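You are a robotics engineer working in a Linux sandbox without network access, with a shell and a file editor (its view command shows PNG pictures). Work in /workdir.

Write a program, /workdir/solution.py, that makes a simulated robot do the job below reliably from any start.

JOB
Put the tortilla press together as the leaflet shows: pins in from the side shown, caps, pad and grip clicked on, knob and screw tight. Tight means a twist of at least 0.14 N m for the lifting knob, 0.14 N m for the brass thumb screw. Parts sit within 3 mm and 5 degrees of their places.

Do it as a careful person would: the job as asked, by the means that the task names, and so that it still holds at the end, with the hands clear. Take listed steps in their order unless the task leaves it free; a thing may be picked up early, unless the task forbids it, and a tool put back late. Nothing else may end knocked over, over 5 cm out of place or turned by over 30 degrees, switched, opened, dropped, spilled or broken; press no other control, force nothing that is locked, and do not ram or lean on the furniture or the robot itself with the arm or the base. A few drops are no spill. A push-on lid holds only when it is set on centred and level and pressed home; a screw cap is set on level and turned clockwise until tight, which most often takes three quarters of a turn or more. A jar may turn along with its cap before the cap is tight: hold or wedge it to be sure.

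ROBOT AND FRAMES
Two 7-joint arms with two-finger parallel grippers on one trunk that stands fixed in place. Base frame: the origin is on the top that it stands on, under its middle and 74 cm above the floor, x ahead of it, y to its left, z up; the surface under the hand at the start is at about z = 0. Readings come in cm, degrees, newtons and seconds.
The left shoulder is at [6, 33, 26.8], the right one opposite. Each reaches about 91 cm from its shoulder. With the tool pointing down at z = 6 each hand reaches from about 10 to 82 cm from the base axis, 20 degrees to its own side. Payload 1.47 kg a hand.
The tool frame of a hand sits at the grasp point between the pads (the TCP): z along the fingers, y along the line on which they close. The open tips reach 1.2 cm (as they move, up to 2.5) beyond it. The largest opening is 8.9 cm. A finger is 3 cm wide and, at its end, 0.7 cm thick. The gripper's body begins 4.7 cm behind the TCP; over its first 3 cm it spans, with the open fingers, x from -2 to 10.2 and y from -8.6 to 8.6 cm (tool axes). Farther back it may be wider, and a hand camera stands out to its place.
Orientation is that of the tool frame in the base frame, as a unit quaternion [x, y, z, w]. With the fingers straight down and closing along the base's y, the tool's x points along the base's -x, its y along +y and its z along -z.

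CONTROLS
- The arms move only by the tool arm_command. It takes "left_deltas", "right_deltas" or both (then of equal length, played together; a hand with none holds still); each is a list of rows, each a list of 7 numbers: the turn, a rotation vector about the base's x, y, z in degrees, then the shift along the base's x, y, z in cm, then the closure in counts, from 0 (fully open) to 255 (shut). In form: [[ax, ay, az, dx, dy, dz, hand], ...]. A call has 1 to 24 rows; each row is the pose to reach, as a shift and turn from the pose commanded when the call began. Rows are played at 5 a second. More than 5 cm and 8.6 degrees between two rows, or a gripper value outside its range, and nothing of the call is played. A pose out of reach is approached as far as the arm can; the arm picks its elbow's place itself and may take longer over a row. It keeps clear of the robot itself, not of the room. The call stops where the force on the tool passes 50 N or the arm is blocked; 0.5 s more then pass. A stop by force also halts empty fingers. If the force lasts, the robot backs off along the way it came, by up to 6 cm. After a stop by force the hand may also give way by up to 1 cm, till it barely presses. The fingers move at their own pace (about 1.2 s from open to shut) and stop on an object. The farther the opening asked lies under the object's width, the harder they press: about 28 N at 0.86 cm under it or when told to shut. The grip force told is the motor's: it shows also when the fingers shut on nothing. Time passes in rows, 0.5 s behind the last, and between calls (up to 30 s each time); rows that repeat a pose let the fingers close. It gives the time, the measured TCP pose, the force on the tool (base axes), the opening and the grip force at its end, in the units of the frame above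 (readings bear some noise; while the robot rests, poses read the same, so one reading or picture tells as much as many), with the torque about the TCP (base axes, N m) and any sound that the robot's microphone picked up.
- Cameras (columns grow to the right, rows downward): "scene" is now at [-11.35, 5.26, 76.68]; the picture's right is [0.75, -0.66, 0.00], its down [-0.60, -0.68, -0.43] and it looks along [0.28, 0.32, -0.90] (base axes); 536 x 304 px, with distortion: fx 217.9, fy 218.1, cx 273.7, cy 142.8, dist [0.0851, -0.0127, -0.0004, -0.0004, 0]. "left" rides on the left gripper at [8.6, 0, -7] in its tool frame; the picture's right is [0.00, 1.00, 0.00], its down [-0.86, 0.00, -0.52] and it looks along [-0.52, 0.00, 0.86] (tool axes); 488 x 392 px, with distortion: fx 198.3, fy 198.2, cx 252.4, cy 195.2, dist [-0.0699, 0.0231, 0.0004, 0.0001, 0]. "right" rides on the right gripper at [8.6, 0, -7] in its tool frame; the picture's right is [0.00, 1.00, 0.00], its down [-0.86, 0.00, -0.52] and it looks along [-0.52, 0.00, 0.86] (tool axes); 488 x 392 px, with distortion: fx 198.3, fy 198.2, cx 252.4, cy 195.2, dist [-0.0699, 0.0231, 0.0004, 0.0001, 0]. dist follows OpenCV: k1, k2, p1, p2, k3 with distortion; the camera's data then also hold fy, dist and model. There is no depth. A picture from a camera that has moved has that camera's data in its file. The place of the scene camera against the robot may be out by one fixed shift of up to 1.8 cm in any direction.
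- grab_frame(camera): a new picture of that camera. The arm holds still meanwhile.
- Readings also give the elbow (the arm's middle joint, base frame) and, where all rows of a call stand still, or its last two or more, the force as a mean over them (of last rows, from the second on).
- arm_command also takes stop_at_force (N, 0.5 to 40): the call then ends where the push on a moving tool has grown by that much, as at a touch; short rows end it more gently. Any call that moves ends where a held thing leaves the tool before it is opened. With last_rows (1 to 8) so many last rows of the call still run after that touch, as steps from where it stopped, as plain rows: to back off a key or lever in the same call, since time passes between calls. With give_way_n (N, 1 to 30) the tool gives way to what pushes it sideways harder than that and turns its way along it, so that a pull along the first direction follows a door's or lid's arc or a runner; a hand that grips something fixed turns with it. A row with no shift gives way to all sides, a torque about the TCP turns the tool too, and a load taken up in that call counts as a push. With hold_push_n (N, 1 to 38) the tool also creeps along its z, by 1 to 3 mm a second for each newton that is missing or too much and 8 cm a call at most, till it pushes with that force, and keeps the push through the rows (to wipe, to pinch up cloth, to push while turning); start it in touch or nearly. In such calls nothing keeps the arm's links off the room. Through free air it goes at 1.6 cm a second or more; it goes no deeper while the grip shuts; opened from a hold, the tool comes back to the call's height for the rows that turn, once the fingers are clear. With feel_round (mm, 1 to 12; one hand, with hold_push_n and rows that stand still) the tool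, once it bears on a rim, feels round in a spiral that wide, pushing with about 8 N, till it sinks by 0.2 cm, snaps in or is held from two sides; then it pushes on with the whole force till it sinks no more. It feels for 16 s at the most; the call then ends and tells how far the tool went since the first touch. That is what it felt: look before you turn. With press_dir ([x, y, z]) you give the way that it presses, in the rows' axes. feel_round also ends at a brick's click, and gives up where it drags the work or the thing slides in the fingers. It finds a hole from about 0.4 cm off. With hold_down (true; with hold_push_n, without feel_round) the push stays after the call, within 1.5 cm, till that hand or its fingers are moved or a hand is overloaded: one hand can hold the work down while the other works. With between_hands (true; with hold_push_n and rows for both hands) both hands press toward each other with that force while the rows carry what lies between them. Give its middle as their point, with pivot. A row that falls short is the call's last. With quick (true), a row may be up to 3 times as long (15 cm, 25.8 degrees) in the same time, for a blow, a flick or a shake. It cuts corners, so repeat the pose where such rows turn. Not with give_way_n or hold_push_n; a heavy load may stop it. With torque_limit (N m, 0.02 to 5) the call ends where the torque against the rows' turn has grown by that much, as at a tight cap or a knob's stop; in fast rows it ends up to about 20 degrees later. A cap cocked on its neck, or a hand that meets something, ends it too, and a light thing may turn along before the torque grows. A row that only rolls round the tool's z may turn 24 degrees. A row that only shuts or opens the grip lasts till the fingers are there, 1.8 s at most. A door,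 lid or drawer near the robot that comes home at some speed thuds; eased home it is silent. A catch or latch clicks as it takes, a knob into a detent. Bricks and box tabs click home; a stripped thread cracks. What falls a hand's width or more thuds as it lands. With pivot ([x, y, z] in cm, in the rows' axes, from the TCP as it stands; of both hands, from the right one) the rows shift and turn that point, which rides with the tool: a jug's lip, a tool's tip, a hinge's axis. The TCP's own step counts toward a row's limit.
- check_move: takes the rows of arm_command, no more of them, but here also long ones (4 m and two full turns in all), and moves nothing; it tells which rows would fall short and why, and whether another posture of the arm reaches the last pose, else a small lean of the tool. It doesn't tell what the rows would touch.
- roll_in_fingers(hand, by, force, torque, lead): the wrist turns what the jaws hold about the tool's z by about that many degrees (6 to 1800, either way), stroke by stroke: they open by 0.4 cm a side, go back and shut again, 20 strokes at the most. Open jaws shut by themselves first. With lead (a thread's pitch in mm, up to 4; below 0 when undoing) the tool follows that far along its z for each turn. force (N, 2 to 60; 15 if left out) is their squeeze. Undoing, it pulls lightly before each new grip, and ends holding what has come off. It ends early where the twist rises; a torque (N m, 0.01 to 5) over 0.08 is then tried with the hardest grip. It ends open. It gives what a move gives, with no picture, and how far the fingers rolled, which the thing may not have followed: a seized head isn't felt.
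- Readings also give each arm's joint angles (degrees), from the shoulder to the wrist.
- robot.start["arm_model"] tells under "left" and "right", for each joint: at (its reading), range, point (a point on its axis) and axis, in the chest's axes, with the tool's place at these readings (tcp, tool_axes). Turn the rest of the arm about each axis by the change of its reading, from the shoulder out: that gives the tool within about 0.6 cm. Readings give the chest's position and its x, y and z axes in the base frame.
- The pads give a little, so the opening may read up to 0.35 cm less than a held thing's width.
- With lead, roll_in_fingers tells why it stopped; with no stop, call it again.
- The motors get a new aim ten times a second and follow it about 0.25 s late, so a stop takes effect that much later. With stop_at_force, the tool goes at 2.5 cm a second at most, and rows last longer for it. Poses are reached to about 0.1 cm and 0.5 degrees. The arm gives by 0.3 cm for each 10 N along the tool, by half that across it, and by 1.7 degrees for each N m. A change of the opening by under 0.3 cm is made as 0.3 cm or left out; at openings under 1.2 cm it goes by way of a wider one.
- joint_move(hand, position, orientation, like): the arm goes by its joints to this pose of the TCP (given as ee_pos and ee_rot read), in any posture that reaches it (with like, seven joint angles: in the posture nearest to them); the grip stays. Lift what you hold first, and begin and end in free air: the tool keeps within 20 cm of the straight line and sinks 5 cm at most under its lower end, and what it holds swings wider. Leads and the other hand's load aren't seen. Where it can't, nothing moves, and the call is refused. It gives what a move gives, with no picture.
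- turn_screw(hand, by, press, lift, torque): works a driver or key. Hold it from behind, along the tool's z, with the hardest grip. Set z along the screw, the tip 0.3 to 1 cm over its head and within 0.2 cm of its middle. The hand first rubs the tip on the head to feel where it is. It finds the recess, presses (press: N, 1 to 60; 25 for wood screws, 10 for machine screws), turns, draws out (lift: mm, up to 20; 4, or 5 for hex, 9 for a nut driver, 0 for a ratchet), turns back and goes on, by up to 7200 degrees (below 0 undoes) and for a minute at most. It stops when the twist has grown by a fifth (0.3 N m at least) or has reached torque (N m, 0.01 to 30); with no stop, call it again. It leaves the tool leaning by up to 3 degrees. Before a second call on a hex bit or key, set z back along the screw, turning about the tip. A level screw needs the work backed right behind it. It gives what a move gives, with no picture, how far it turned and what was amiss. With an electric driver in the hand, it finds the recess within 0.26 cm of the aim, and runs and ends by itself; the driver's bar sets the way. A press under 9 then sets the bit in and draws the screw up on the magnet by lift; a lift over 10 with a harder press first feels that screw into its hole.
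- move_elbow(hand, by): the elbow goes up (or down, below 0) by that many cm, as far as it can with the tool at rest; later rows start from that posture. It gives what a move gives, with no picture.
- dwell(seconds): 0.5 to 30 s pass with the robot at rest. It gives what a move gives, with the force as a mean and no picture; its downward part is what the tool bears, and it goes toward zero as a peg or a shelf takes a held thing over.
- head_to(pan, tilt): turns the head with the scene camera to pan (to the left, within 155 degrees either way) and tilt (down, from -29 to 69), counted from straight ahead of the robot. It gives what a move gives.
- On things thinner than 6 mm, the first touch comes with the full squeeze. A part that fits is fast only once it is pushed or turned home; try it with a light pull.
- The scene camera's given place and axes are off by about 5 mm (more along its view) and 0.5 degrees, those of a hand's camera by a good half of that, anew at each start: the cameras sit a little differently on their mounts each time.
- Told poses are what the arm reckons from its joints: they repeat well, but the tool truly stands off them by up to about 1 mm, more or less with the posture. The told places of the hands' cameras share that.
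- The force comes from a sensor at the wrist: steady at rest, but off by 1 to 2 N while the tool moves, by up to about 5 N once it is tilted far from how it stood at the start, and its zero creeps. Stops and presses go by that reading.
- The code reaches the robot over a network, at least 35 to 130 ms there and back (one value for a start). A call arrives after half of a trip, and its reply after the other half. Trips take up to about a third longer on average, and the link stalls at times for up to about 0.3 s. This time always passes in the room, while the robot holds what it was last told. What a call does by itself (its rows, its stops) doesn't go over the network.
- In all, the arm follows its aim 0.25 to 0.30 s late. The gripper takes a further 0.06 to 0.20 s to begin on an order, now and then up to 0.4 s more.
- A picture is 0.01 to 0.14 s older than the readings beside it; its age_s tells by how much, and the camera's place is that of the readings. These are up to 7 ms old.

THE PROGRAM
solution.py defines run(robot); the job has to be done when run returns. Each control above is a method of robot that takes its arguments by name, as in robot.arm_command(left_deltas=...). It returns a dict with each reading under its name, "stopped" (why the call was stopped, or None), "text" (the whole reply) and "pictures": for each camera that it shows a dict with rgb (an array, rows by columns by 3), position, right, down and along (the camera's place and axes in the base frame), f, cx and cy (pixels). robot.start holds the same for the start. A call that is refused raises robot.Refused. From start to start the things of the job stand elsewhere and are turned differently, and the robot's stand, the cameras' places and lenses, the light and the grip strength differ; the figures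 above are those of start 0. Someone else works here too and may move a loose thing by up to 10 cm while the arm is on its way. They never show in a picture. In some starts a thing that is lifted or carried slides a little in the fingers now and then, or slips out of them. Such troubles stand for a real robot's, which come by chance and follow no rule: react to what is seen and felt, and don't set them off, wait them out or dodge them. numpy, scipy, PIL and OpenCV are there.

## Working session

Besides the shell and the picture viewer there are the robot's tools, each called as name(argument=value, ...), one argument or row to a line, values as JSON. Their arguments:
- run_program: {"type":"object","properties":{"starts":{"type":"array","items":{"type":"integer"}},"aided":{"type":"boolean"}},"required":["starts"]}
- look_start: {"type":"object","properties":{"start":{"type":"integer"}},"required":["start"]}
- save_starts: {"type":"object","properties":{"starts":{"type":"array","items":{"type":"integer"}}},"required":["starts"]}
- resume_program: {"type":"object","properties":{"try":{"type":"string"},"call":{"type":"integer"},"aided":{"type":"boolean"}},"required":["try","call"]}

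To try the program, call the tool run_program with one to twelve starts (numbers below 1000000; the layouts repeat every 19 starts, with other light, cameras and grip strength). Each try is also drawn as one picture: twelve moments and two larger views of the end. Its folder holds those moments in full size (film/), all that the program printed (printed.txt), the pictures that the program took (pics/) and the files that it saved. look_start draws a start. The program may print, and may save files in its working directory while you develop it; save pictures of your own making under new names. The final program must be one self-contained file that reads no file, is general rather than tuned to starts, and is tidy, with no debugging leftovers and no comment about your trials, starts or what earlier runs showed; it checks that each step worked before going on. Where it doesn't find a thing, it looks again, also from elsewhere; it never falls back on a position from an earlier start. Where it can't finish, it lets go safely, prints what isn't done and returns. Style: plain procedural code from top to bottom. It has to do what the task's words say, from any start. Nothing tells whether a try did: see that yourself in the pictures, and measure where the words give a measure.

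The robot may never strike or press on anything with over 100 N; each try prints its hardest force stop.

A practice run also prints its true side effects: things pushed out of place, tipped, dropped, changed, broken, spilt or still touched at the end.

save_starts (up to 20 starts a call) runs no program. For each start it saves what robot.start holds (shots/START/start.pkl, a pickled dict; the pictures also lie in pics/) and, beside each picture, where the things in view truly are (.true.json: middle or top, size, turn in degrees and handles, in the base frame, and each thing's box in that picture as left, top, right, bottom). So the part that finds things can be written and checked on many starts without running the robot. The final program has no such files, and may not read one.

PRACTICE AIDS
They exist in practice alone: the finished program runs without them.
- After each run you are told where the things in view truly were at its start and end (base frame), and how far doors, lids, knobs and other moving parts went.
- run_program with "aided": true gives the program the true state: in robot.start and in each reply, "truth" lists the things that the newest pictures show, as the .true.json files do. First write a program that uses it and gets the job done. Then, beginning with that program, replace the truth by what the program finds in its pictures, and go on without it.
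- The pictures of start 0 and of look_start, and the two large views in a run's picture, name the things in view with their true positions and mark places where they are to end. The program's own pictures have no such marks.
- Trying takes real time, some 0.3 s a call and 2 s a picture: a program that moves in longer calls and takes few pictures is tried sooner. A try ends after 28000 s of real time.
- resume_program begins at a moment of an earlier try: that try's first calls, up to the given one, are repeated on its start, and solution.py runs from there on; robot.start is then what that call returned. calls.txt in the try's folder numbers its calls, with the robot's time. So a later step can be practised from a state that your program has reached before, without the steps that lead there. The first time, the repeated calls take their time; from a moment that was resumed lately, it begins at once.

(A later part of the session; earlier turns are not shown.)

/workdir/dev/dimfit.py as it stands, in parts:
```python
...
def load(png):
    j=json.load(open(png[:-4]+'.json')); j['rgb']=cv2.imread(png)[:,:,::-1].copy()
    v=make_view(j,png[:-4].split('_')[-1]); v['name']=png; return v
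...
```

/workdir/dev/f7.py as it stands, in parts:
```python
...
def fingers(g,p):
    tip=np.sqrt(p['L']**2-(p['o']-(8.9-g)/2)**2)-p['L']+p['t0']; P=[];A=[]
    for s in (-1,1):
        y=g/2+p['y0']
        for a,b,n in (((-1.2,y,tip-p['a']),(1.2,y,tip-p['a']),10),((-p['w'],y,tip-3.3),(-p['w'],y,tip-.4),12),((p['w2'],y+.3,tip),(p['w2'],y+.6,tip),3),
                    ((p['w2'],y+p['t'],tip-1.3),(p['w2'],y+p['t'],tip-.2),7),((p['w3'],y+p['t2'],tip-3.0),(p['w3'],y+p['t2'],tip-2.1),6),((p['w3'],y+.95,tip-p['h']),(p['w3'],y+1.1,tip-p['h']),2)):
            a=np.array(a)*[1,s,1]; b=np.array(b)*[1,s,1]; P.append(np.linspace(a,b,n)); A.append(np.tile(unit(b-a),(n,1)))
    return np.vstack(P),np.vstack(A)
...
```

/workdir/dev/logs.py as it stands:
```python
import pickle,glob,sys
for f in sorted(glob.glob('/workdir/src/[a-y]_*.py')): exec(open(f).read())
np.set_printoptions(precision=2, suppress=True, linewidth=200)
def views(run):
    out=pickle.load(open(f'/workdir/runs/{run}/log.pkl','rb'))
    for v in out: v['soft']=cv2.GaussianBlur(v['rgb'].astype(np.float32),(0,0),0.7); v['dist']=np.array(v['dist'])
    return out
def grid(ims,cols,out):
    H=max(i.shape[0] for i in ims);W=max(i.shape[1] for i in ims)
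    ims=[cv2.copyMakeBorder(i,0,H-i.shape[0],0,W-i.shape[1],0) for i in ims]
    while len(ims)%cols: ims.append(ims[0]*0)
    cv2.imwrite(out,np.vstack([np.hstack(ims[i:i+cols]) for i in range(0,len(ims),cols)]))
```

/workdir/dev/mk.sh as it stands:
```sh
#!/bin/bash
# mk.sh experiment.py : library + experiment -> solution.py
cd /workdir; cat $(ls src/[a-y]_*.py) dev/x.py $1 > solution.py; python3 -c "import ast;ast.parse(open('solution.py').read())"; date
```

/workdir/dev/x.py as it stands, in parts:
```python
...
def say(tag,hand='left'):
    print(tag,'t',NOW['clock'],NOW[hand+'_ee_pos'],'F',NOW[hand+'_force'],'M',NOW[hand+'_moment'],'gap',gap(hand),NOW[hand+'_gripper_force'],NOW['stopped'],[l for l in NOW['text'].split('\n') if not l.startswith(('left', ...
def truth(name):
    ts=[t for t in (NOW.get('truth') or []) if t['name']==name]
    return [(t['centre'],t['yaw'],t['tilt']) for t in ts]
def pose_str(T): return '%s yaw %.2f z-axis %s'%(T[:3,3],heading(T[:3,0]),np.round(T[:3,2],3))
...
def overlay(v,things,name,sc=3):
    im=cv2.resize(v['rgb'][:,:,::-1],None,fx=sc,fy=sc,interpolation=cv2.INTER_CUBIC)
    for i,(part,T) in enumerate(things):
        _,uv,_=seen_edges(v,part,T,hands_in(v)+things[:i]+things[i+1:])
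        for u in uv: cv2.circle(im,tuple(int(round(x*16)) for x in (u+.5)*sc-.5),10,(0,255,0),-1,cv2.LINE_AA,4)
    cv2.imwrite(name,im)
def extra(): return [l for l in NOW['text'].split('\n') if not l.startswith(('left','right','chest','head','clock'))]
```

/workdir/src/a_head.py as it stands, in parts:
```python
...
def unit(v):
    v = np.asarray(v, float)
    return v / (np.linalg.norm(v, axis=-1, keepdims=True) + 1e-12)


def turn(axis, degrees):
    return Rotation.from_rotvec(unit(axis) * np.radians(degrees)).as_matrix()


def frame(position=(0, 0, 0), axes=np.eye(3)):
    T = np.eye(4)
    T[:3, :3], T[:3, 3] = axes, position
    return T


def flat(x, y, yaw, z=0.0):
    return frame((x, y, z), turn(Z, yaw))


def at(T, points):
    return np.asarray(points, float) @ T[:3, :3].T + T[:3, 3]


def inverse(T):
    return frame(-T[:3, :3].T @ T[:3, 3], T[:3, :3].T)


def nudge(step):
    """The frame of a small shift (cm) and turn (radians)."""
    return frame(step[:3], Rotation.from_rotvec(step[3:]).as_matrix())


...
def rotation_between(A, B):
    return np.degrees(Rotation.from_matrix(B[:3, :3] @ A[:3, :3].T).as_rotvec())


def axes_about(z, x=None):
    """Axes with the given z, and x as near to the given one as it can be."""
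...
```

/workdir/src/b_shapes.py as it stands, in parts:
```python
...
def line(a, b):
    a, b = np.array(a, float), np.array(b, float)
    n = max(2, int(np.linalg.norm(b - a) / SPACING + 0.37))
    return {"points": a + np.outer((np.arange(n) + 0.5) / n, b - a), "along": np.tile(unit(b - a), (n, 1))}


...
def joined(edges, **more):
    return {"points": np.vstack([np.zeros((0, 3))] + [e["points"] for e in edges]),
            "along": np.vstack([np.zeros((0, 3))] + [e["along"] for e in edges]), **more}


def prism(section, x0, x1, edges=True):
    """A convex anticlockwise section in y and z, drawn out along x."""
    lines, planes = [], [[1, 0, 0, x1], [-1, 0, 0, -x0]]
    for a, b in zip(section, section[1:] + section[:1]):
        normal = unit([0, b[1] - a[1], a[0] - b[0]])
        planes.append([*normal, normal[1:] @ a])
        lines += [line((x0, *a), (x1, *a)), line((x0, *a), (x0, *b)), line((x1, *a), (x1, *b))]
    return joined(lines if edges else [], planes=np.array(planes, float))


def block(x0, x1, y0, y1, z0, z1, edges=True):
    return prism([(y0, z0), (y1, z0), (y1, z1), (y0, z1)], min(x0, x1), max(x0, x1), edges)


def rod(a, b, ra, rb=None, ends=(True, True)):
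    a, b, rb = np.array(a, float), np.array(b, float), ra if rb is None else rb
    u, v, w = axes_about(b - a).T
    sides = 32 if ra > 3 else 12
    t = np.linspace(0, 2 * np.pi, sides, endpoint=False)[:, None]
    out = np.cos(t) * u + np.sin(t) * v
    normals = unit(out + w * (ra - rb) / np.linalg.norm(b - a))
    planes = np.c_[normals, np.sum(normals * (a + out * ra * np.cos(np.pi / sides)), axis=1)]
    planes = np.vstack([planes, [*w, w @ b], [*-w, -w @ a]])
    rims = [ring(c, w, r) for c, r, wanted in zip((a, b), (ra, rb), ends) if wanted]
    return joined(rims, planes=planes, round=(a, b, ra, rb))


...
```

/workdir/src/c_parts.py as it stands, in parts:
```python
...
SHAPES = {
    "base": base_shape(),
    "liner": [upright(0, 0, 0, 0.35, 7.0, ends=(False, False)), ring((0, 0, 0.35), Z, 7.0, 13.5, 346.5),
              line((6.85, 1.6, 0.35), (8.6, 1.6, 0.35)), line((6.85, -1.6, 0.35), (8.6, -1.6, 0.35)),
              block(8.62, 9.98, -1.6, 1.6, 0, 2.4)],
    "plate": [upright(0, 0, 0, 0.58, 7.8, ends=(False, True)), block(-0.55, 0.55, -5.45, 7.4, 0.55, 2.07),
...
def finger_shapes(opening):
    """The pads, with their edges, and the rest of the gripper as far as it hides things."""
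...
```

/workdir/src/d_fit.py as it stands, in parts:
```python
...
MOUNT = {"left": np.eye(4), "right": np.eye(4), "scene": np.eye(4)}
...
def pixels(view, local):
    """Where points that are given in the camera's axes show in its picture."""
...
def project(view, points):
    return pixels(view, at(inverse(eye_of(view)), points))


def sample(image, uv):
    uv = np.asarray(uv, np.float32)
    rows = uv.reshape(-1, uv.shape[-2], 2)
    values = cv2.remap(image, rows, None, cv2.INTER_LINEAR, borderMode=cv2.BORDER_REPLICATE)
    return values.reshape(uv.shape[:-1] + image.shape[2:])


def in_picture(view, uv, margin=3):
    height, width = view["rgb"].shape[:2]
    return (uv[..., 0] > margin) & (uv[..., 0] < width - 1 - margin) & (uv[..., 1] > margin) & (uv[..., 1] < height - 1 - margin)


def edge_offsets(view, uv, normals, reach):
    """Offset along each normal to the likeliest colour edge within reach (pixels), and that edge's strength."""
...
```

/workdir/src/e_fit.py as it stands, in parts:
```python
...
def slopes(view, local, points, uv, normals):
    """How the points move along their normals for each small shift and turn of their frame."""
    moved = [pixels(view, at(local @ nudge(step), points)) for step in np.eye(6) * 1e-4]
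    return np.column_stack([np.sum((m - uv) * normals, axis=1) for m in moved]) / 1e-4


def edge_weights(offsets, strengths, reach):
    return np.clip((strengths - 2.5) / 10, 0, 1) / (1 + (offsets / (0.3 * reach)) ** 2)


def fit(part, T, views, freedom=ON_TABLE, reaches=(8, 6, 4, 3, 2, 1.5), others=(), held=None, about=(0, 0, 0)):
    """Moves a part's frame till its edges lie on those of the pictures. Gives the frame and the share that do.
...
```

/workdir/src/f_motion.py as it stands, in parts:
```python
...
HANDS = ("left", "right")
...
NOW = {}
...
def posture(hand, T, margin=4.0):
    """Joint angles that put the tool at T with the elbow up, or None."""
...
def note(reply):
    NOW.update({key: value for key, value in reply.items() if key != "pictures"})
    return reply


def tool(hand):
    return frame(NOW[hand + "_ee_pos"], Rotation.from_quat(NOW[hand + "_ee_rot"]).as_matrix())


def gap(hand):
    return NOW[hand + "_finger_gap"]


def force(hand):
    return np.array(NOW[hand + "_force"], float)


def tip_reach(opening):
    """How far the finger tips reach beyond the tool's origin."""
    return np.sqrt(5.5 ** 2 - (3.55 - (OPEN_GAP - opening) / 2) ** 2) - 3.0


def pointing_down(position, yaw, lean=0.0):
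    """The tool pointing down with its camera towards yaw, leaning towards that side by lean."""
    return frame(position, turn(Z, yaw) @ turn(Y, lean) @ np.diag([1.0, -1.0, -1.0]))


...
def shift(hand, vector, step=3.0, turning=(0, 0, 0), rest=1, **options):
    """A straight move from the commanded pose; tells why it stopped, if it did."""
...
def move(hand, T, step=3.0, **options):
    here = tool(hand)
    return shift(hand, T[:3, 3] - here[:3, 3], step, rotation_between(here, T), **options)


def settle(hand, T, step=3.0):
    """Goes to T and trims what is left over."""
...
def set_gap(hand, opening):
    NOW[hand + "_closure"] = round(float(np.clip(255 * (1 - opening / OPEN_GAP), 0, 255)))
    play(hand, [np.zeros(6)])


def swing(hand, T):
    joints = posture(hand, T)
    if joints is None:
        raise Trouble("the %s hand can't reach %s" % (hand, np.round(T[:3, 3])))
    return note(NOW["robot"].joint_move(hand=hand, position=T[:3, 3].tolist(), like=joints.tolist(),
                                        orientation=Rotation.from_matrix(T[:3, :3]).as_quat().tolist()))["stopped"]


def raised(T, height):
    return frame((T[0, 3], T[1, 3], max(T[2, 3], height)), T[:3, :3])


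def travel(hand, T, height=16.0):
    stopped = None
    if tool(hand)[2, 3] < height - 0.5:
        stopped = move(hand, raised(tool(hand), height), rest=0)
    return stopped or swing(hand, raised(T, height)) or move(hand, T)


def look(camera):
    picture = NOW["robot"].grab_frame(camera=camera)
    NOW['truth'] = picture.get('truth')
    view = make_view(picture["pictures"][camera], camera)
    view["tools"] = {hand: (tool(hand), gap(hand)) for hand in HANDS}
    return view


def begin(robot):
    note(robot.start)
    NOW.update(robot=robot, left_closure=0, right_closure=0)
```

View /workdir/v/a.png

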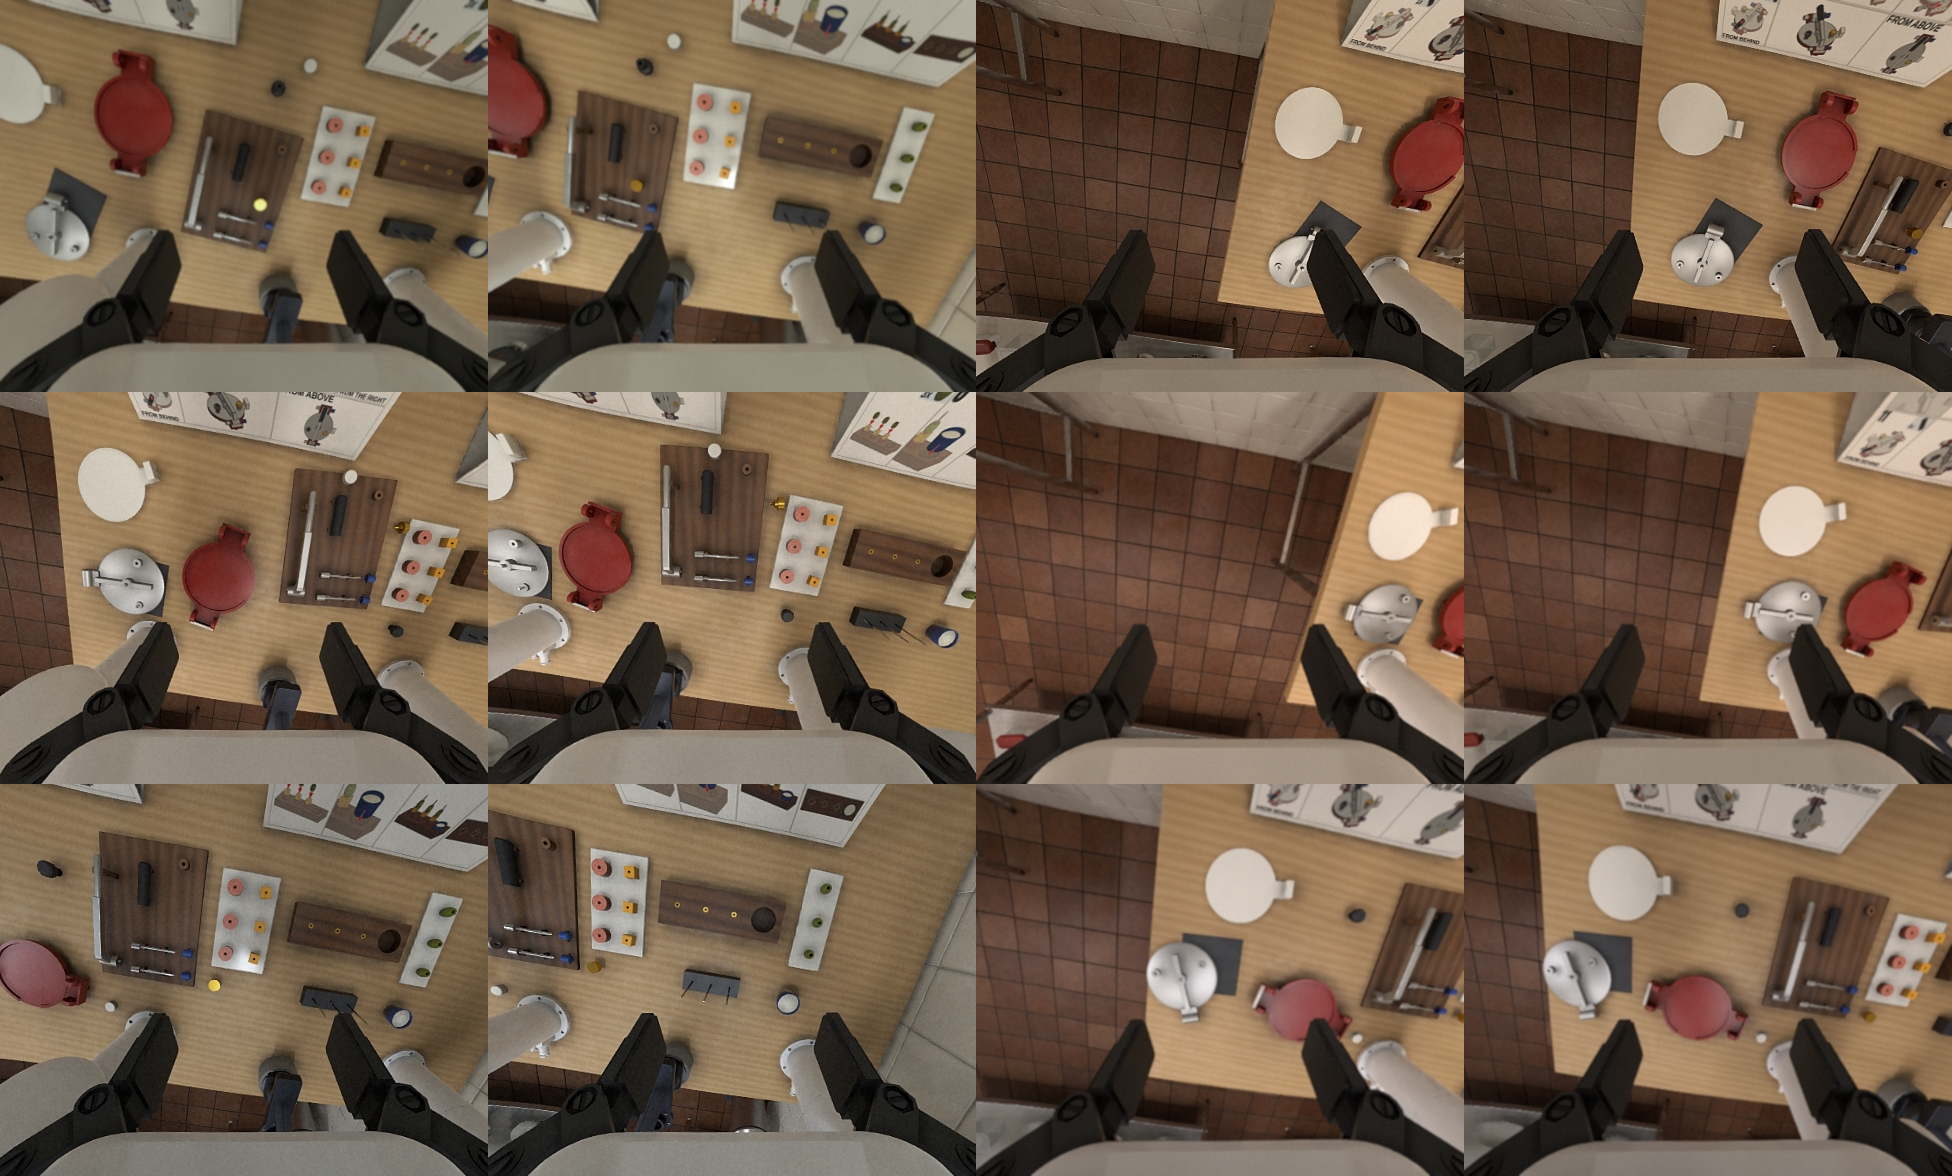

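```bash
cd /workdir
cat > src/g_calib.py <<'EOF'
def finger_edges(opening):
    """Points and directions of those edges of the fingers that stand out against the room."""
    tip, y, edges = tip_reach(opening) - 0.208, opening / 2 + 0.018, []
    ends = [((-1.2, y, tip + 0.096), (1.2, y, tip + 0.096)), ((-1.514, y, tip - 3.3), (-1.514, y, tip - 0.4)),
            ((1.5, y + 0.3, tip), (1.5, y + 0.6, tip)), ((1.5, y + 0.679, tip - 1.3), (1.5, y + 0.679, tip - 0.2))]
    if opening < 6:
        ends += [((1.2, y + 1.182, tip - 3.0), (1.2, y + 1.182, tip - 2.1)),
                 ((1.2, y + 0.95, tip - 1.461), (1.2, y + 1.1, tip - 1.461))]
    for mirror in ([1, 1, 1], [1, -1, 1]):
        edges += [line(np.multiply(a, mirror), np.multiply(b, mirror)) for a, b in ends]
    return joined(edges)


def fit_mount(hand, views):
    """How the camera sits off its told place, from the hand's own fingers. Gives that and the share of edges met."""
    spread, best = np.array([0.2, 0.2, 0.27, 0.004, 0.004, 0.004]), (np.eye(4), 0.0)
    for start in [np.zeros(3), *(0.3 * np.eye(3)), *(-0.3 * np.eye(3))]:
        error = np.r_[start, 0, 0, 0]
        for reach in (8, 6, 4, 3, 2, 1.5, 1.5):
            H, g, met = np.diag(1 / spread ** 2), -error / spread ** 2, []
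            for view in views:
                T, opening = view["tools"][hand]
                local, edges = inverse(view["told"] @ nudge(error)) @ T, finger_edges(opening)
                points = at(local, edges["points"])
                uv = pixels(view, points)
                normals = unit(pixels(view, at(local, edges["points"] + 0.01 * edges["along"])) - uv)[:, ::-1] * [1, -1]
                offsets, strengths = edge_offsets(view, uv, normals, reach)
                J, weights = -slopes(view, np.eye(4), points, uv, normals), 2 * edge_weights(offsets, strengths, reach)
                H, g = H + J.T @ (J * weights[:, None]), g + J.T @ (weights * offsets)
                met.append(np.exp(-(offsets / 0.7) ** 2) * (strengths > 4))
            error = error + np.linalg.solve(H, g)
        best = max(best, (nudge(error), np.concatenate(met).mean()), key=lambda result: result[1])
    return best
EOF
cat > dev/g2.py <<'EOF'
exec(open('/workdir/dev/logs.py').read())
S=[0,2,3,4,5,6,7,8,9,10,11,12]; M={}
for s in S:
    vs=views(f'021_start{s}')
    for h in HANDS:
        T,q=fit_mount(h,[v for v in vs if v['camera']==h and v['tag']=='fingers']); M[s,h]=T
        print(s,h,T[:3,3],rotation_between(np.eye(4),T),round(q,2), 'body', [np.median(v['rgb'][375:388,200:300].reshape(-1,3),0) for v in vs if v['camera']==h][::2])
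pickle.dump(M,open('dev/mounts21.pkl','wb'))
EOF
time python3 dev/g2.py
```

```text
0 left [-0.17  0.11  0.67] [-0.08  0.17  0.16] 0.79 body [array([138., 125., 107.]), array([146., 133., 114.]), array([144., 130., 112.]), array([147., 130., 113.]), array([147., 130., 111.])]
0 right [-0.05  0.13  0.15] [ 0.03 -0.03  0.07] 0.84 body [array([134., 130., 115.]), array([137., 133., 118.]), array([156., 152., 134.])]
2 left [ 0.06  0.02 -0.16] [-0.02  0.08 -0.02] 0.86 body [array([117., 108.,  95.]), array([114., 105.,  92.]), array([118., 109.,  96.]), array([113., 100.,  87.]), array([125., 114., 100.])]
2 right [-0.28 -0.08  0.09] [ 0.09 -0.14 -0.07] 0.88 body [array([153., 147., 131.]), array([138., 132., 118.]), array([140., 134., 119.])]
3 left [ 0.03 -0.15  0.24] [0.12 0.08 0.1 ] 0.85 body [array([152., 151., 140.]), array([167., 165., 154.]), array([171., 168., 157.]), array([155., 150., 142.]), array([161., 157., 146.])]
3 right [ 0.34 -0.16  0.28] [ 0.1   0.14 -0.04] 0.85 body [array([146., 138., 125.]), array([149., 141., 127.]), array([152., 144., 130.])]
4 left [ 0.28 -0.02 -0.29] [-0.07  0.01  0.07] 0.9 body [array([158., 152., 135.]), array([164., 157., 139.]), array([165., 158., 141.]), array([168., 158., 143.]), array([161., 152., 135.])]
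4 right [-0.02  0.36 -0.19] [-0.12 -0.05  0.04] 0.83 body [array([139., 138., 130.]), array([126., 125., 116.]), array([152., 151., 140.])]
5 left [ 0.33 -0.2   0.14] [ 0.04 -0.08 -0.27] 0.84 body [array([142., 141., 129.]), array([148. , 147. , 134.5]), array([152., 150., 138.]), array([127., 118., 102.]), array([139., 137., 129.])]
5 right [0.12 0.44 0.28] [-0.13 -0.17 -0.11] 0.87 body [array([138., 138., 125.]), array([133., 132., 120.]), array([134., 133., 121.])]
6 left [ 0.13  0.01 -0.17] [-0.01  0.01 -0.22] 0.87 body [array([119., 120., 115.]), array([130., 131., 126.]), array([127., 128., 123.]), array([114., 113., 109.]), array([133., 133., 128.])]
6 right [ 0.22  0.29 -0.08] [-0.1   0.07  0.34] 0.88 body [array([165., 163., 154.]), array([145., 143., 134.]), array([142., 141., 132.])]
7 left [ 0.35  0.18 -0.31] [-0.11  0.18  0.23] 0.88 body [array([169., 160., 147.]), array([173., 165., 150.]), array([183., 174., 159.]), array([190., 177., 165.]), array([183., 172., 157.])]
7 right [ 0.08  0.17 -0.12] [-0.13  0.07 -0.23] 0.89 body [array([156., 150., 139.]), array([166., 160., 147.]), array([158., 153., 140.])]
8 left [ 0.08  0.12 -0.15] [0.04 0.12 0.07] 0.84 body [array([141., 139., 129.]), array([150., 149., 138.]), array([154., 153., 142.]), array([163., 159., 152.]), array([145., 139., 123.])]
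8 right [ 0.11  0.16 -0.3 ] [-0.06 -0.17 -0.21] 0.86 body [array([153., 152., 138.]), array([152., 150., 137.]), array([159., 157., 143.])]
9 left [ 0.44 -0.17  0.64] [ 0.02 -0.04 -0.04] 0.84 body [array([149., 145., 136.]), array([150., 145., 135.]), array([150., 146., 135.]), array([186.5, 186. , 185. ]), array([132., 121., 111.]), array([134., 125., 115.])]
9 right [0.05 0.33 0.48] [-0.03 -0.02  0.09] 0.9 body [array([155., 149., 138.]), array([140., 136., 126.]), array([138., 133., 123.])]
10 left [-0.18  0.06 -0.1 ] [-0.05 -0.   -0.02] 0.87 body [array([135., 134., 123.]), array([163., 161., 149.]), array([160., 158., 147.]), array([169., 165., 157.]), array([159., 154., 139.])]
10 right [ 0.05 -0.05 -0.27] [-0.08  0.05 -0.03] 0.88 body [array([161., 158., 144.]), array([157., 153., 139.]), array([153., 149., 135.])]
11 left [-0.02 -0.12  0.06] [0.06 0.01 0.11] 0.85 body [array([164., 149., 133.]), array([170., 153., 136.]), array([161., 145., 130.]), array([157., 140., 129.]), array([151., 133., 115.])]
11 right [ 0.23  0.05 -0.18] [-0.04  0.08 -0.08] 0.88 body [array([145., 138., 126.]), array([150., 142., 131.]), array([146., 139., 128.])]
12 left [-0.06 -0.09  0.32] [0.15 0.16 0.21] 0.78 body [array([140., 132., 123.]), array([138., 129., 120.]), array([135., 127., 118.]), array([203., 196., 194.]), array([111., 101.,  92.]), array([136., 125., 118.])]
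12 right [0.05 0.13 0.28] [-0.1   0.05  0.12] 0.87 body [array([126., 125., 119.]), array([137., 136., 129.]), array([134., 133., 127.])]
real	0m3.750s
user	0m3.725s
sys	0m0.119s
```

```bash
cd /workdir && cat >> dev/logs.py <<'EOF'
MOUNTS=pickle.load(open('/workdir/dev/mounts21.pkl','rb'))
def survey(s,tags=('survey',)):
    for h in HANDS: MOUNT[h]=MOUNTS[s,h]
    return [v for v in views(f'021_start{s}') if v['tag'] in tags]
def truths(s):
    out={}
    for v in views(f'021_start{s}'):
        for t in v['truth'] or []:
            l=out.setdefault(t['name'],[])
            if not any(np.linalg.norm(np.subtract(t['centre'],u['centre']))<1 for u in l): l.append(t)
    return out
EOF
cat > dev/g3.py <<'EOF'
exec(open('/workdir/dev/logs.py').read())
S=[0,2,3,4,5,6,7,8,9,10,11,12]
def wood_of(v):
    g=np.stack(np.meshgrid(np.arange(0,52,1.),np.arange(-40,90,1.),[0.]),-1).reshape(-1,3)
    uv=project(v,g); uv=uv[in_picture(v,uv)&(uv[:,1]<225)]
    c=sample(v['soft'],uv[None])[0]; l=np.log(c+6); rg=l[:,0]-l[:,1]; gb=l[:,1]-l[:,2]
    k=(rg>.1)&(rg<.42)&(gb>.25)&(gb<.75)&(c[:,1]>70)
    return np.median(c[k],0),k.mean()
def feat(c,w):
    l=np.log(c+6)-np.log(w+6); return np.stack([l[...,1],l[...,0]-l[...,1],l[...,1]-l[...,2]],-1)
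D={}
for s in S:
    tr=truths(s); out=[]
    for v in survey(s):
        w,k=wood_of(v); out.append('%s %.2f'%(w.round(),k))
        for n,ts in tr.items():
            for t in ts:
                c=np.array(t['centre']); c[2]=t['foot_top_z'][1]
                if n in('pin cap','lever grip'): c[2]-=.6
                if n=='parts board': c=at(flat(c[0],c[1],t['yaw']),(0,-2,.8))
                if n=='press base': c[2]=2.2
                if n=='top plate': c=at(flat(c[0],c[1],t['yaw']),(4,0,.8))
                uv=project(v,c[None])
                if in_picture(v,uv,10)[0] and uv[0,1]<225: D.setdefault(n,[]).append(feat(sample(v['soft'],uv[None])[0,0],w))
    print(s,out)
for n,f in D.items():
    f=np.array(f); print('%-20s'%n,len(f),'lum',np.percentile(f[:,0],[2,15,50,85,98]),'rg',np.percentile(f[:,1],[2,15,50,85,98]),'gb',np.percentile(f[:,2],[2,15,50,85,98]))
EOF
python3 dev/g3.py
```

```text
0 ['[130. 106.  72.] 0.57', '[142. 116.  80.] 0.56', '[156. 121.  80.] 0.49', '[149. 114.  76.] 0.48', '[154. 118.  78.] 0.51']
2 ['[152. 122.  84.] 0.50', '[142. 114.  79.] 0.53', '[132. 102.  67.] 0.33', '[131. 102.  68.] 0.34', '[123.  96.  64.] 0.32']
3 ['[140. 111.  76.] 0.52', '[147. 117.  81.] 0.51', '[169. 142. 102.] 0.46', '[175. 146. 106.] 0.44', '[169. 141. 101.] 0.44']
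4 ['[140. 117.  83.] 0.51', '[137. 115.  82.] 0.53', '[180. 147. 101.] 0.33', '[179. 147. 101.] 0.36', '[174. 141.  97.] 0.43']
5 ['[138. 116.  81.] 0.52', '[131. 111.  79.] 0.52', '[154. 130.  92.] 0.57', '[147. 123.  87.] 0.48', '[151. 126.  88.] 0.54']
6 ['[158. 131.  95.] 0.46', '[137. 114.  83.] 0.44', '[130. 109.  79.] 0.31', '[128. 107.  79.] 0.31', '[139. 117.  87.] 0.25']
7 ['[154. 126.  88.] 0.55', '[160. 132.  93.] 0.57', '[193. 157. 110.] 0.47', '[175. 142.  99.] 0.48', '[176. 143. 100.] 0.49']
8 ['[151. 126.  87.] 0.45', '[172. 144. 100.] 0.56', '[159. 134.  95.] 0.26', '[167. 142. 101.] 0.34', '[156. 132.  94.] 0.34']
9 ['[153. 124.  88.] 0.35', '[143. 115.  82.] 0.46', '[151. 123.  87.] 0.19', '[143. 116.  83.] 0.22', '[152. 124.  90.] 0.26']
10 ['[157. 129.  90.] 0.51', '[152. 125.  87.] 0.57', '[145. 122.  86.] 0.33', '[174. 147. 105.] 0.37', '[165. 138.  99.] 0.36']
11 ['[148. 120.  83.] 0.44', '[159. 128.  89.] 0.53', '[188. 145.  99.] 0.29', '[173. 133.  90.] 0.34', '[185. 142.  97.] 0.39']
12 ['[123. 101.  73.] 0.42', '[137. 113.  83.] 0.41', '[163. 129.  93.] 0.51', '[150. 119.  85.] 0.46', '[156. 123.  88.] 0.52']
press base           51 lum [-1.   -0.93 -0.77 -0.36 -0.1 ] rg [0.18 0.29 0.58 0.71 0.79] gb [-0.32 -0.3  -0.25 -0.21 -0.19]
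press lever          45 lum [0.01 0.09 0.23 0.4  0.58] rg [-0.21 -0.2  -0.19 -0.17 -0.16] gb [-0.33 -0.31 -0.29 -0.27 -0.26]
hinge pin            71 lum [-0.52 -0.35 -0.2  -0.06  0.2 ] rg [-0.17 -0.14 -0.11 -0.08 -0.03] gb [-0.3  -0.28 -0.24 -0.21 -0.19]
lever pad            30 lum [-0.41  0.32  0.44  0.48  0.55] rg [-0.21 -0.18 -0.17 -0.17 -0.16] gb [-0.27 -0.27 -0.26 -0.25 -0.23]
lifting knob         22 lum [-1.62 -0.91 -0.82 -0.69 -0.56] rg [-0.22 -0.2  -0.19 -0.17 -0.14] gb [-0.35 -0.33 -0.32 -0.3  -0.24]
brass thumb screw    30 lum [-0.33 -0.27 -0.19  0.15  0.71] rg [-0.12  0.04  0.08  0.09  0.1 ] gb [0.35 0.67 0.77 0.84 0.88]
lever grip           41 lum [-1.14 -1.07 -1.01 -0.95 -0.93] rg [-0.21 -0.2  -0.18 -0.16 -0.16] gb [-0.34 -0.32 -0.31 -0.3  -0.3 ]
parts board          44 lum [-0.82 -0.66 -0.57 -0.45 -0.15] rg [-0.01  0.02  0.06  0.08  0.1 ] gb [-0.17 -0.15 -0.09 -0.06  0.57]
sausage slice        95 lum [-0.99 -0.77 -0.59 -0.37 -0.25] rg [0.27 0.3  0.36 0.41 0.54] gb [-0.17 -0.15 -0.11 -0.08 -0.03]
cheese cube          48 lum [-0.57 -0.38 -0.18  0.03  0.09] rg [0.14 0.15 0.2  0.24 0.29] gb [0.45 0.63 0.85 1.   1.09]
rubber pad           42 lum [-1.11 -0.77  0.01  0.24  0.47] rg [-0.22 -0.2  -0.19 -0.18 -0.17] gb [-0.37 -0.33 -0.3  -0.28 -0.25]
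pin cap              67 lum [-0.75 -0.65 -0.52 -0.37 -0.28] rg [-0.51 -0.48 -0.43 -0.4  -0.36] gb [-0.85 -0.82 -0.78 -0.75 -0.71]
narrow tasting plate 7 lum [-0.64 -0.61 -0.51 -0.44 -0.33] rg [-0.24 -0.23 -0.21 -0.2  -0.19] gb [0.08 0.09 0.28 0.33 0.37]
press liner          43 lum [0.38 0.41 0.45 0.49 0.53] rg [-0.19 -0.18 -0.17 -0.17 -0.16] gb [-0.29 -0.28 -0.27 -0.26 -0.25]
top plate            28 lum [0.11 0.17 0.35 0.47 0.53] rg [-0.2  -0.2  -0.19 -0.18 -0.17] gb [-0.35 -0.32 -0.31 -0.29 -0.28]
skewer stand         5 lum [-0.7  -0.67 -0.62 -0.54 -0.45] rg [0.02 0.05 0.08 0.11 0.11] gb [-0.15 -0.11 -0.06 -0.04 -0.03]
steel pick           5 lum [-0.08 -0.08 -0.07  0.04  0.05] rg [-0.05 -0.04 -0.02 -0.01 -0.  ] gb [-0.1  -0.07 -0.04 -0.02 -0.01]
ranch pot            1 lum [0.43 0.43 0.43 0.43 0.43] rg [-0.17 -0.17 -0.17 -0.17 -0.17] gb [-0.24 -0.24 -0.24 -0.24 -0.24]
```

```bash
cd /workdir && python3 - <<'EOF'
import re
s=open('src/b_shapes.py').read()
s=s.replace('''    return joined(lines if edges else [], planes=np.array(planes, float))''','''    corners = np.array([(x, *corner) for corner in section for x in (x0, x1)], float)
    return joined(lines if edges else [], planes=np.array(planes, float), corners=corners)''')
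s=s.replace('''    return joined(rims, planes=planes, round=(a, b, ra, rb))''','''    return joined(rims, planes=planes, corners=np.vstack([a + ra * out, b + rb * out]), round=(a, b, ra, rb))''')
s=s.replace("sides = 32 if ra > 3 else 12","sides = 32 if ra > 3 else 16")
open('src/b_shapes.py','w').write(s)
EOF
cat > dev/g4.py <<'EOF'
exec(open('/workdir/dev/logs.py').read())
def wood_of(v):
    g=np.stack(np.meshgrid(np.arange(0,52,1.),np.arange(-40,90,1.),[0.]),-1).reshape(-1,3)
    uv=project(v,g); uv=uv[in_picture(v,uv)&(uv[:,1]<225)]
    c=sample(v['soft'],uv[None])[0]; l=np.log(c+6); rg=l[:,0]-l[:,1]; gb=l[:,1]-l[:,2]
    k=(rg>.1)&(rg<.42)&(gb>.25)&(gb<.75)&(c[:,1]>70)
    return np.median(c[k],0)
ims=[]
for s in (0,11,12,6):
  for v in survey(s)[0::3]:
    w=wood_of(v); l=np.log(v['soft']+6)-np.log(w+6); lum,rg,gb=l[...,1],l[...,0]-l[...,1],l[...,1]-l[...,2]
    neutral=(rg<-.08)&(rg>-.3)&(gb<-.15)&(gb>-.5)
    im=np.zeros_like(v['rgb'])+np.uint8([255,0,255])
    im[(abs(rg)<.09)&(abs(gb)<.16)&(lum>-.45)]=(100,160,200)
    im[(rg>-.07)&(rg<.16)&(gb>-.22)&(gb<.05)&(lum<-.3)]=(40,60,100)
    im[neutral]=(128,128,128); im[neutral&(lum>.2)]=255; im[neutral&(lum<-.55)]=0
    im[(rg>.2)&(gb<-.12)]=(0,0,255); im[(gb>.25)]=(0,255,255); im[gb<-.52]=(255,0,0)
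    ims+=[v['rgb'][:,:,::-1],im]
grid(ims,4,'v/a.png')
EOF
python3 dev/g4.py
```

```text
(no output)
```

View /workdir/v/a.png

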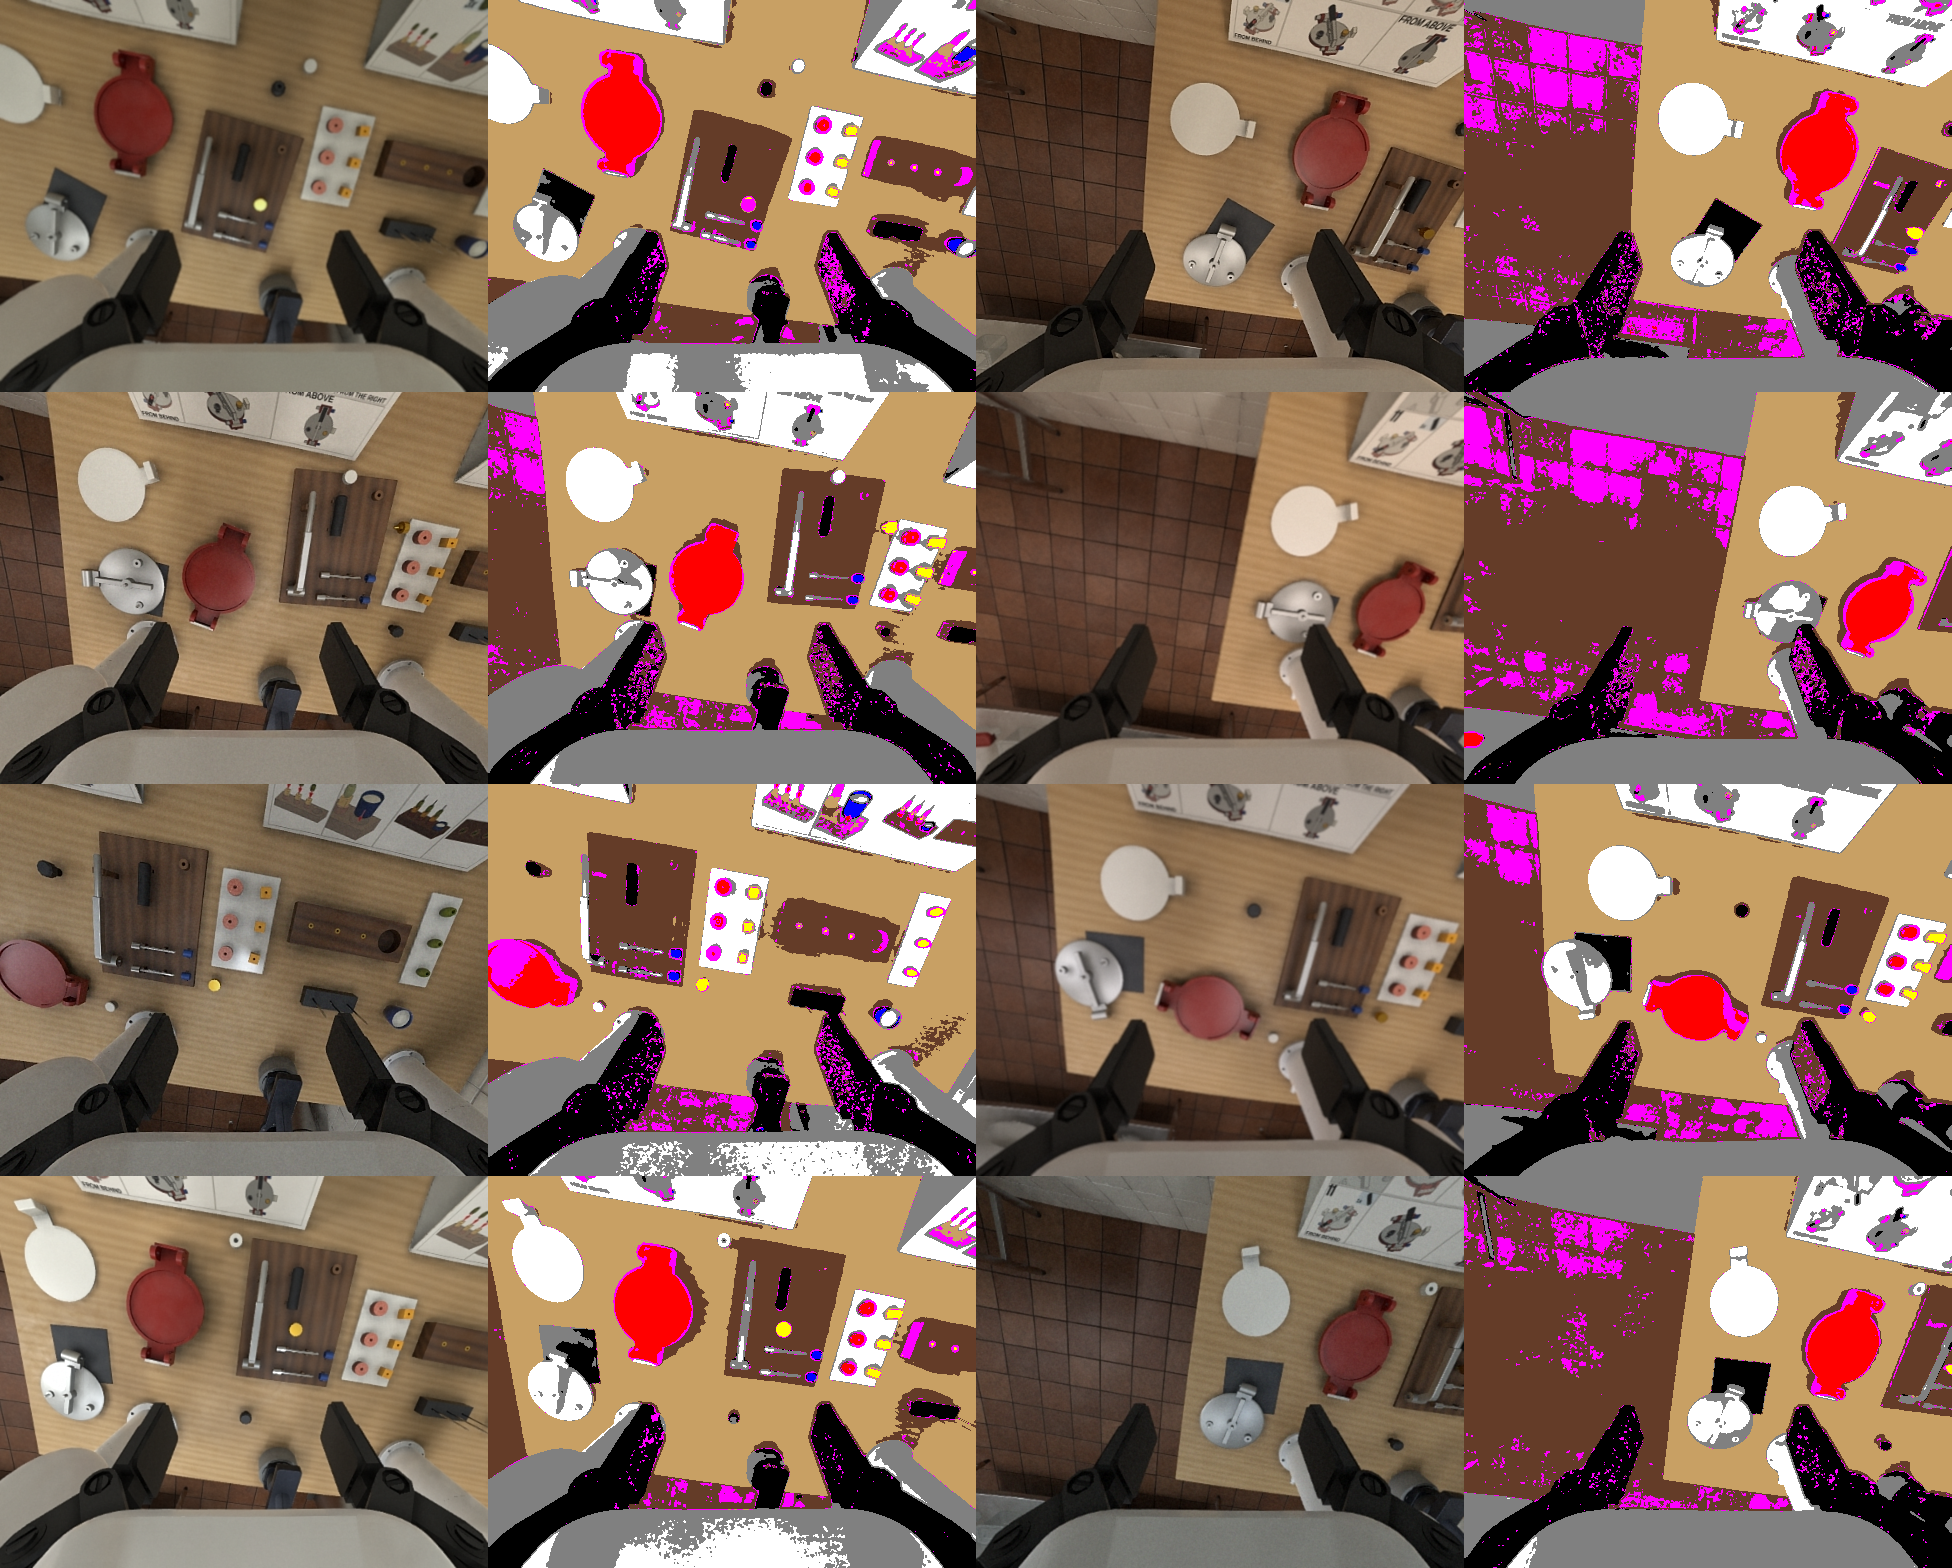

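```bash
cd /workdir && cat > dev/e15.py <<'EOF'
def run(robot):
    begin(robot)
    vs=[]
    swing('left',pointing_down((30,40,34),10,-15))
    for g in (2,8.9,5): set_gap('left',g); vs.append(look('left'))
    MOUNT['left'],q=fit_mount('left',vs); print(MOUNT['left'][:3,3],q)
    r=robot.check_move(left_deltas=[[0,0,0,-15,-3,-30,100]]); print(r['text'],[k for k in r])
    r=robot.check_move(left_deltas=[[0,0,90,0,0,-20,100],[0,0,170,0,0,-20,100],[0,0,170,70,0,-20,100]]); print(r['text'],{k:v for k,v in r.items() if k!='text'})
    r=robot.check_move(left_deltas=[[0,0,0,1,0,-3,100]]); print(r['text'],{k:v for k,v in r.items() if k!='text'})
    for yaw in (0,90,180):
        try:
            swing('right',frame((40,-6,30),axes_about(turn(X,-25)@Y,Z))); swing('left',pointing_down((40,24,22),yaw)); v=look('right')
            overlay(v,[([block(-2.3,3.7,-5,5,-16,-4.7),block(2,10.2,-2.5,2.5,-10,-4.7),block(-6,-2,-3,3,-15,-10)]+finger_shapes(gap('left'))[:1],tool('left'))],'h%d.png'%yaw,2)
        except Exception as e: print(e)
    swing('right',pointing_down((26,-38,36),0)); print(NOW['right_joint angles'])
    c=[19,48]; t=[t for t in robot.start['truth'] if t['name']=='top plate'][0]
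    P=flat(*t['centre'][:2],t['yaw'])@flat(0,-1.5,0,0.1)
    for name,tn,S,site,top,zg in (('knob','lifting knob',flat(48.3,-.7,0),(-5,-2.2),2.26,1.2),('screw','brass thumb screw',flat(28.5,-4.4,0,.8),(5,-2.2),1.85,1.2)):
        set_gap('left',4.8)
        G=pointing_down(S[:3,3]+[0,0,zg+2.4],-30)
        travel('left',raised(G,7.5),14); v=look('left')
        S,q=fit(SHAPES[name],S,[v],np.array([.5,.5,.03,.003,.003,.001])); print(pose_str(S),q)
        G=pointing_down(S[:3,3]+[0,0,zg+2.4],-30)
        settle('left',G); set_gap('left',0); say(name+' grip')
        held=inverse(tool('left'))@S; held[1,3]=0
        shift('left',(0,0,8)); print(NOW['left_joint angles'])
        def goal(z):
            c=at(P,(*site,z)); R=pointing_down((0,0,0),30)[:3,:3]; return frame(c-R@held[:3,3],R)
        if name=='knob':
            for k in range(2): move('left',raised(goal(top),14)); print('cart',NOW['clock'],NOW['left_joint angles'],posture('left',tool('left')))
        travel('left',goal(top+1.0),14); v=look('left'); print(NOW['clock'],NOW['left_joint angles'],posture('left',tool('left')))
        h2,q=fit(SHAPES[name],held,[v],np.array([.2,.03,.1,.03,.03,.001]),held='left',about=(0,0,2)); print(pose_str(held),pose_str(h2),q); held=h2
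        P,q=fit(SHAPES['plate'],P,[v],np.array([.3,.3,.05,.01,.01,.03]),others=[(SHAPES[name],tool('left')@h2)]); print(pose_str(P),q)
        settle('left',goal(top+.3))
        shift('left',(0,0,-1),.15,stop_at_force=4); print(at(inverse(P)@tool('left')@held,(0,0,0)),force('left'),extra())
        look('left'); print(truth(tn))
        set_gap('left',4.8); note(robot.dwell(seconds=2)); look('left'); print('released',truth(tn))
        set_gap('left',0); shift('left',(0,0,.5),.1); print('pull',force('left')); look('left'); print(truth(tn)); shift('left',(0,0,-1),.15,stop_at_force=4)
        shift('left',(0,0,0),turning=(0,0,-30)); print('turned',force('left'),extra()); set_gap('left',4.8); note(robot.dwell(seconds=1)); look('left'); print('released',truth(tn))
        set_gap('left',0); shift('left',(0,0,.5),.1); print('pull',force('left')); look('left'); print(truth(tn)); shift('left',(0,0,-1),.15,stop_at_force=4)
        print(NOW['clock'],NOW['left_joint angles']); note(robot.roll_in_fingers(hand='left',by=360,force=15,torque=0.2,lead=1.0)); say('roll'); print(NOW['left_joint angles']); look('left'); print(truth(tn))
        set_gap('left',4.8); shift('left',(0,0,5))
EOF
dev/mk.sh dev/e15.py
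```

```text
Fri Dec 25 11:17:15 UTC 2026
```

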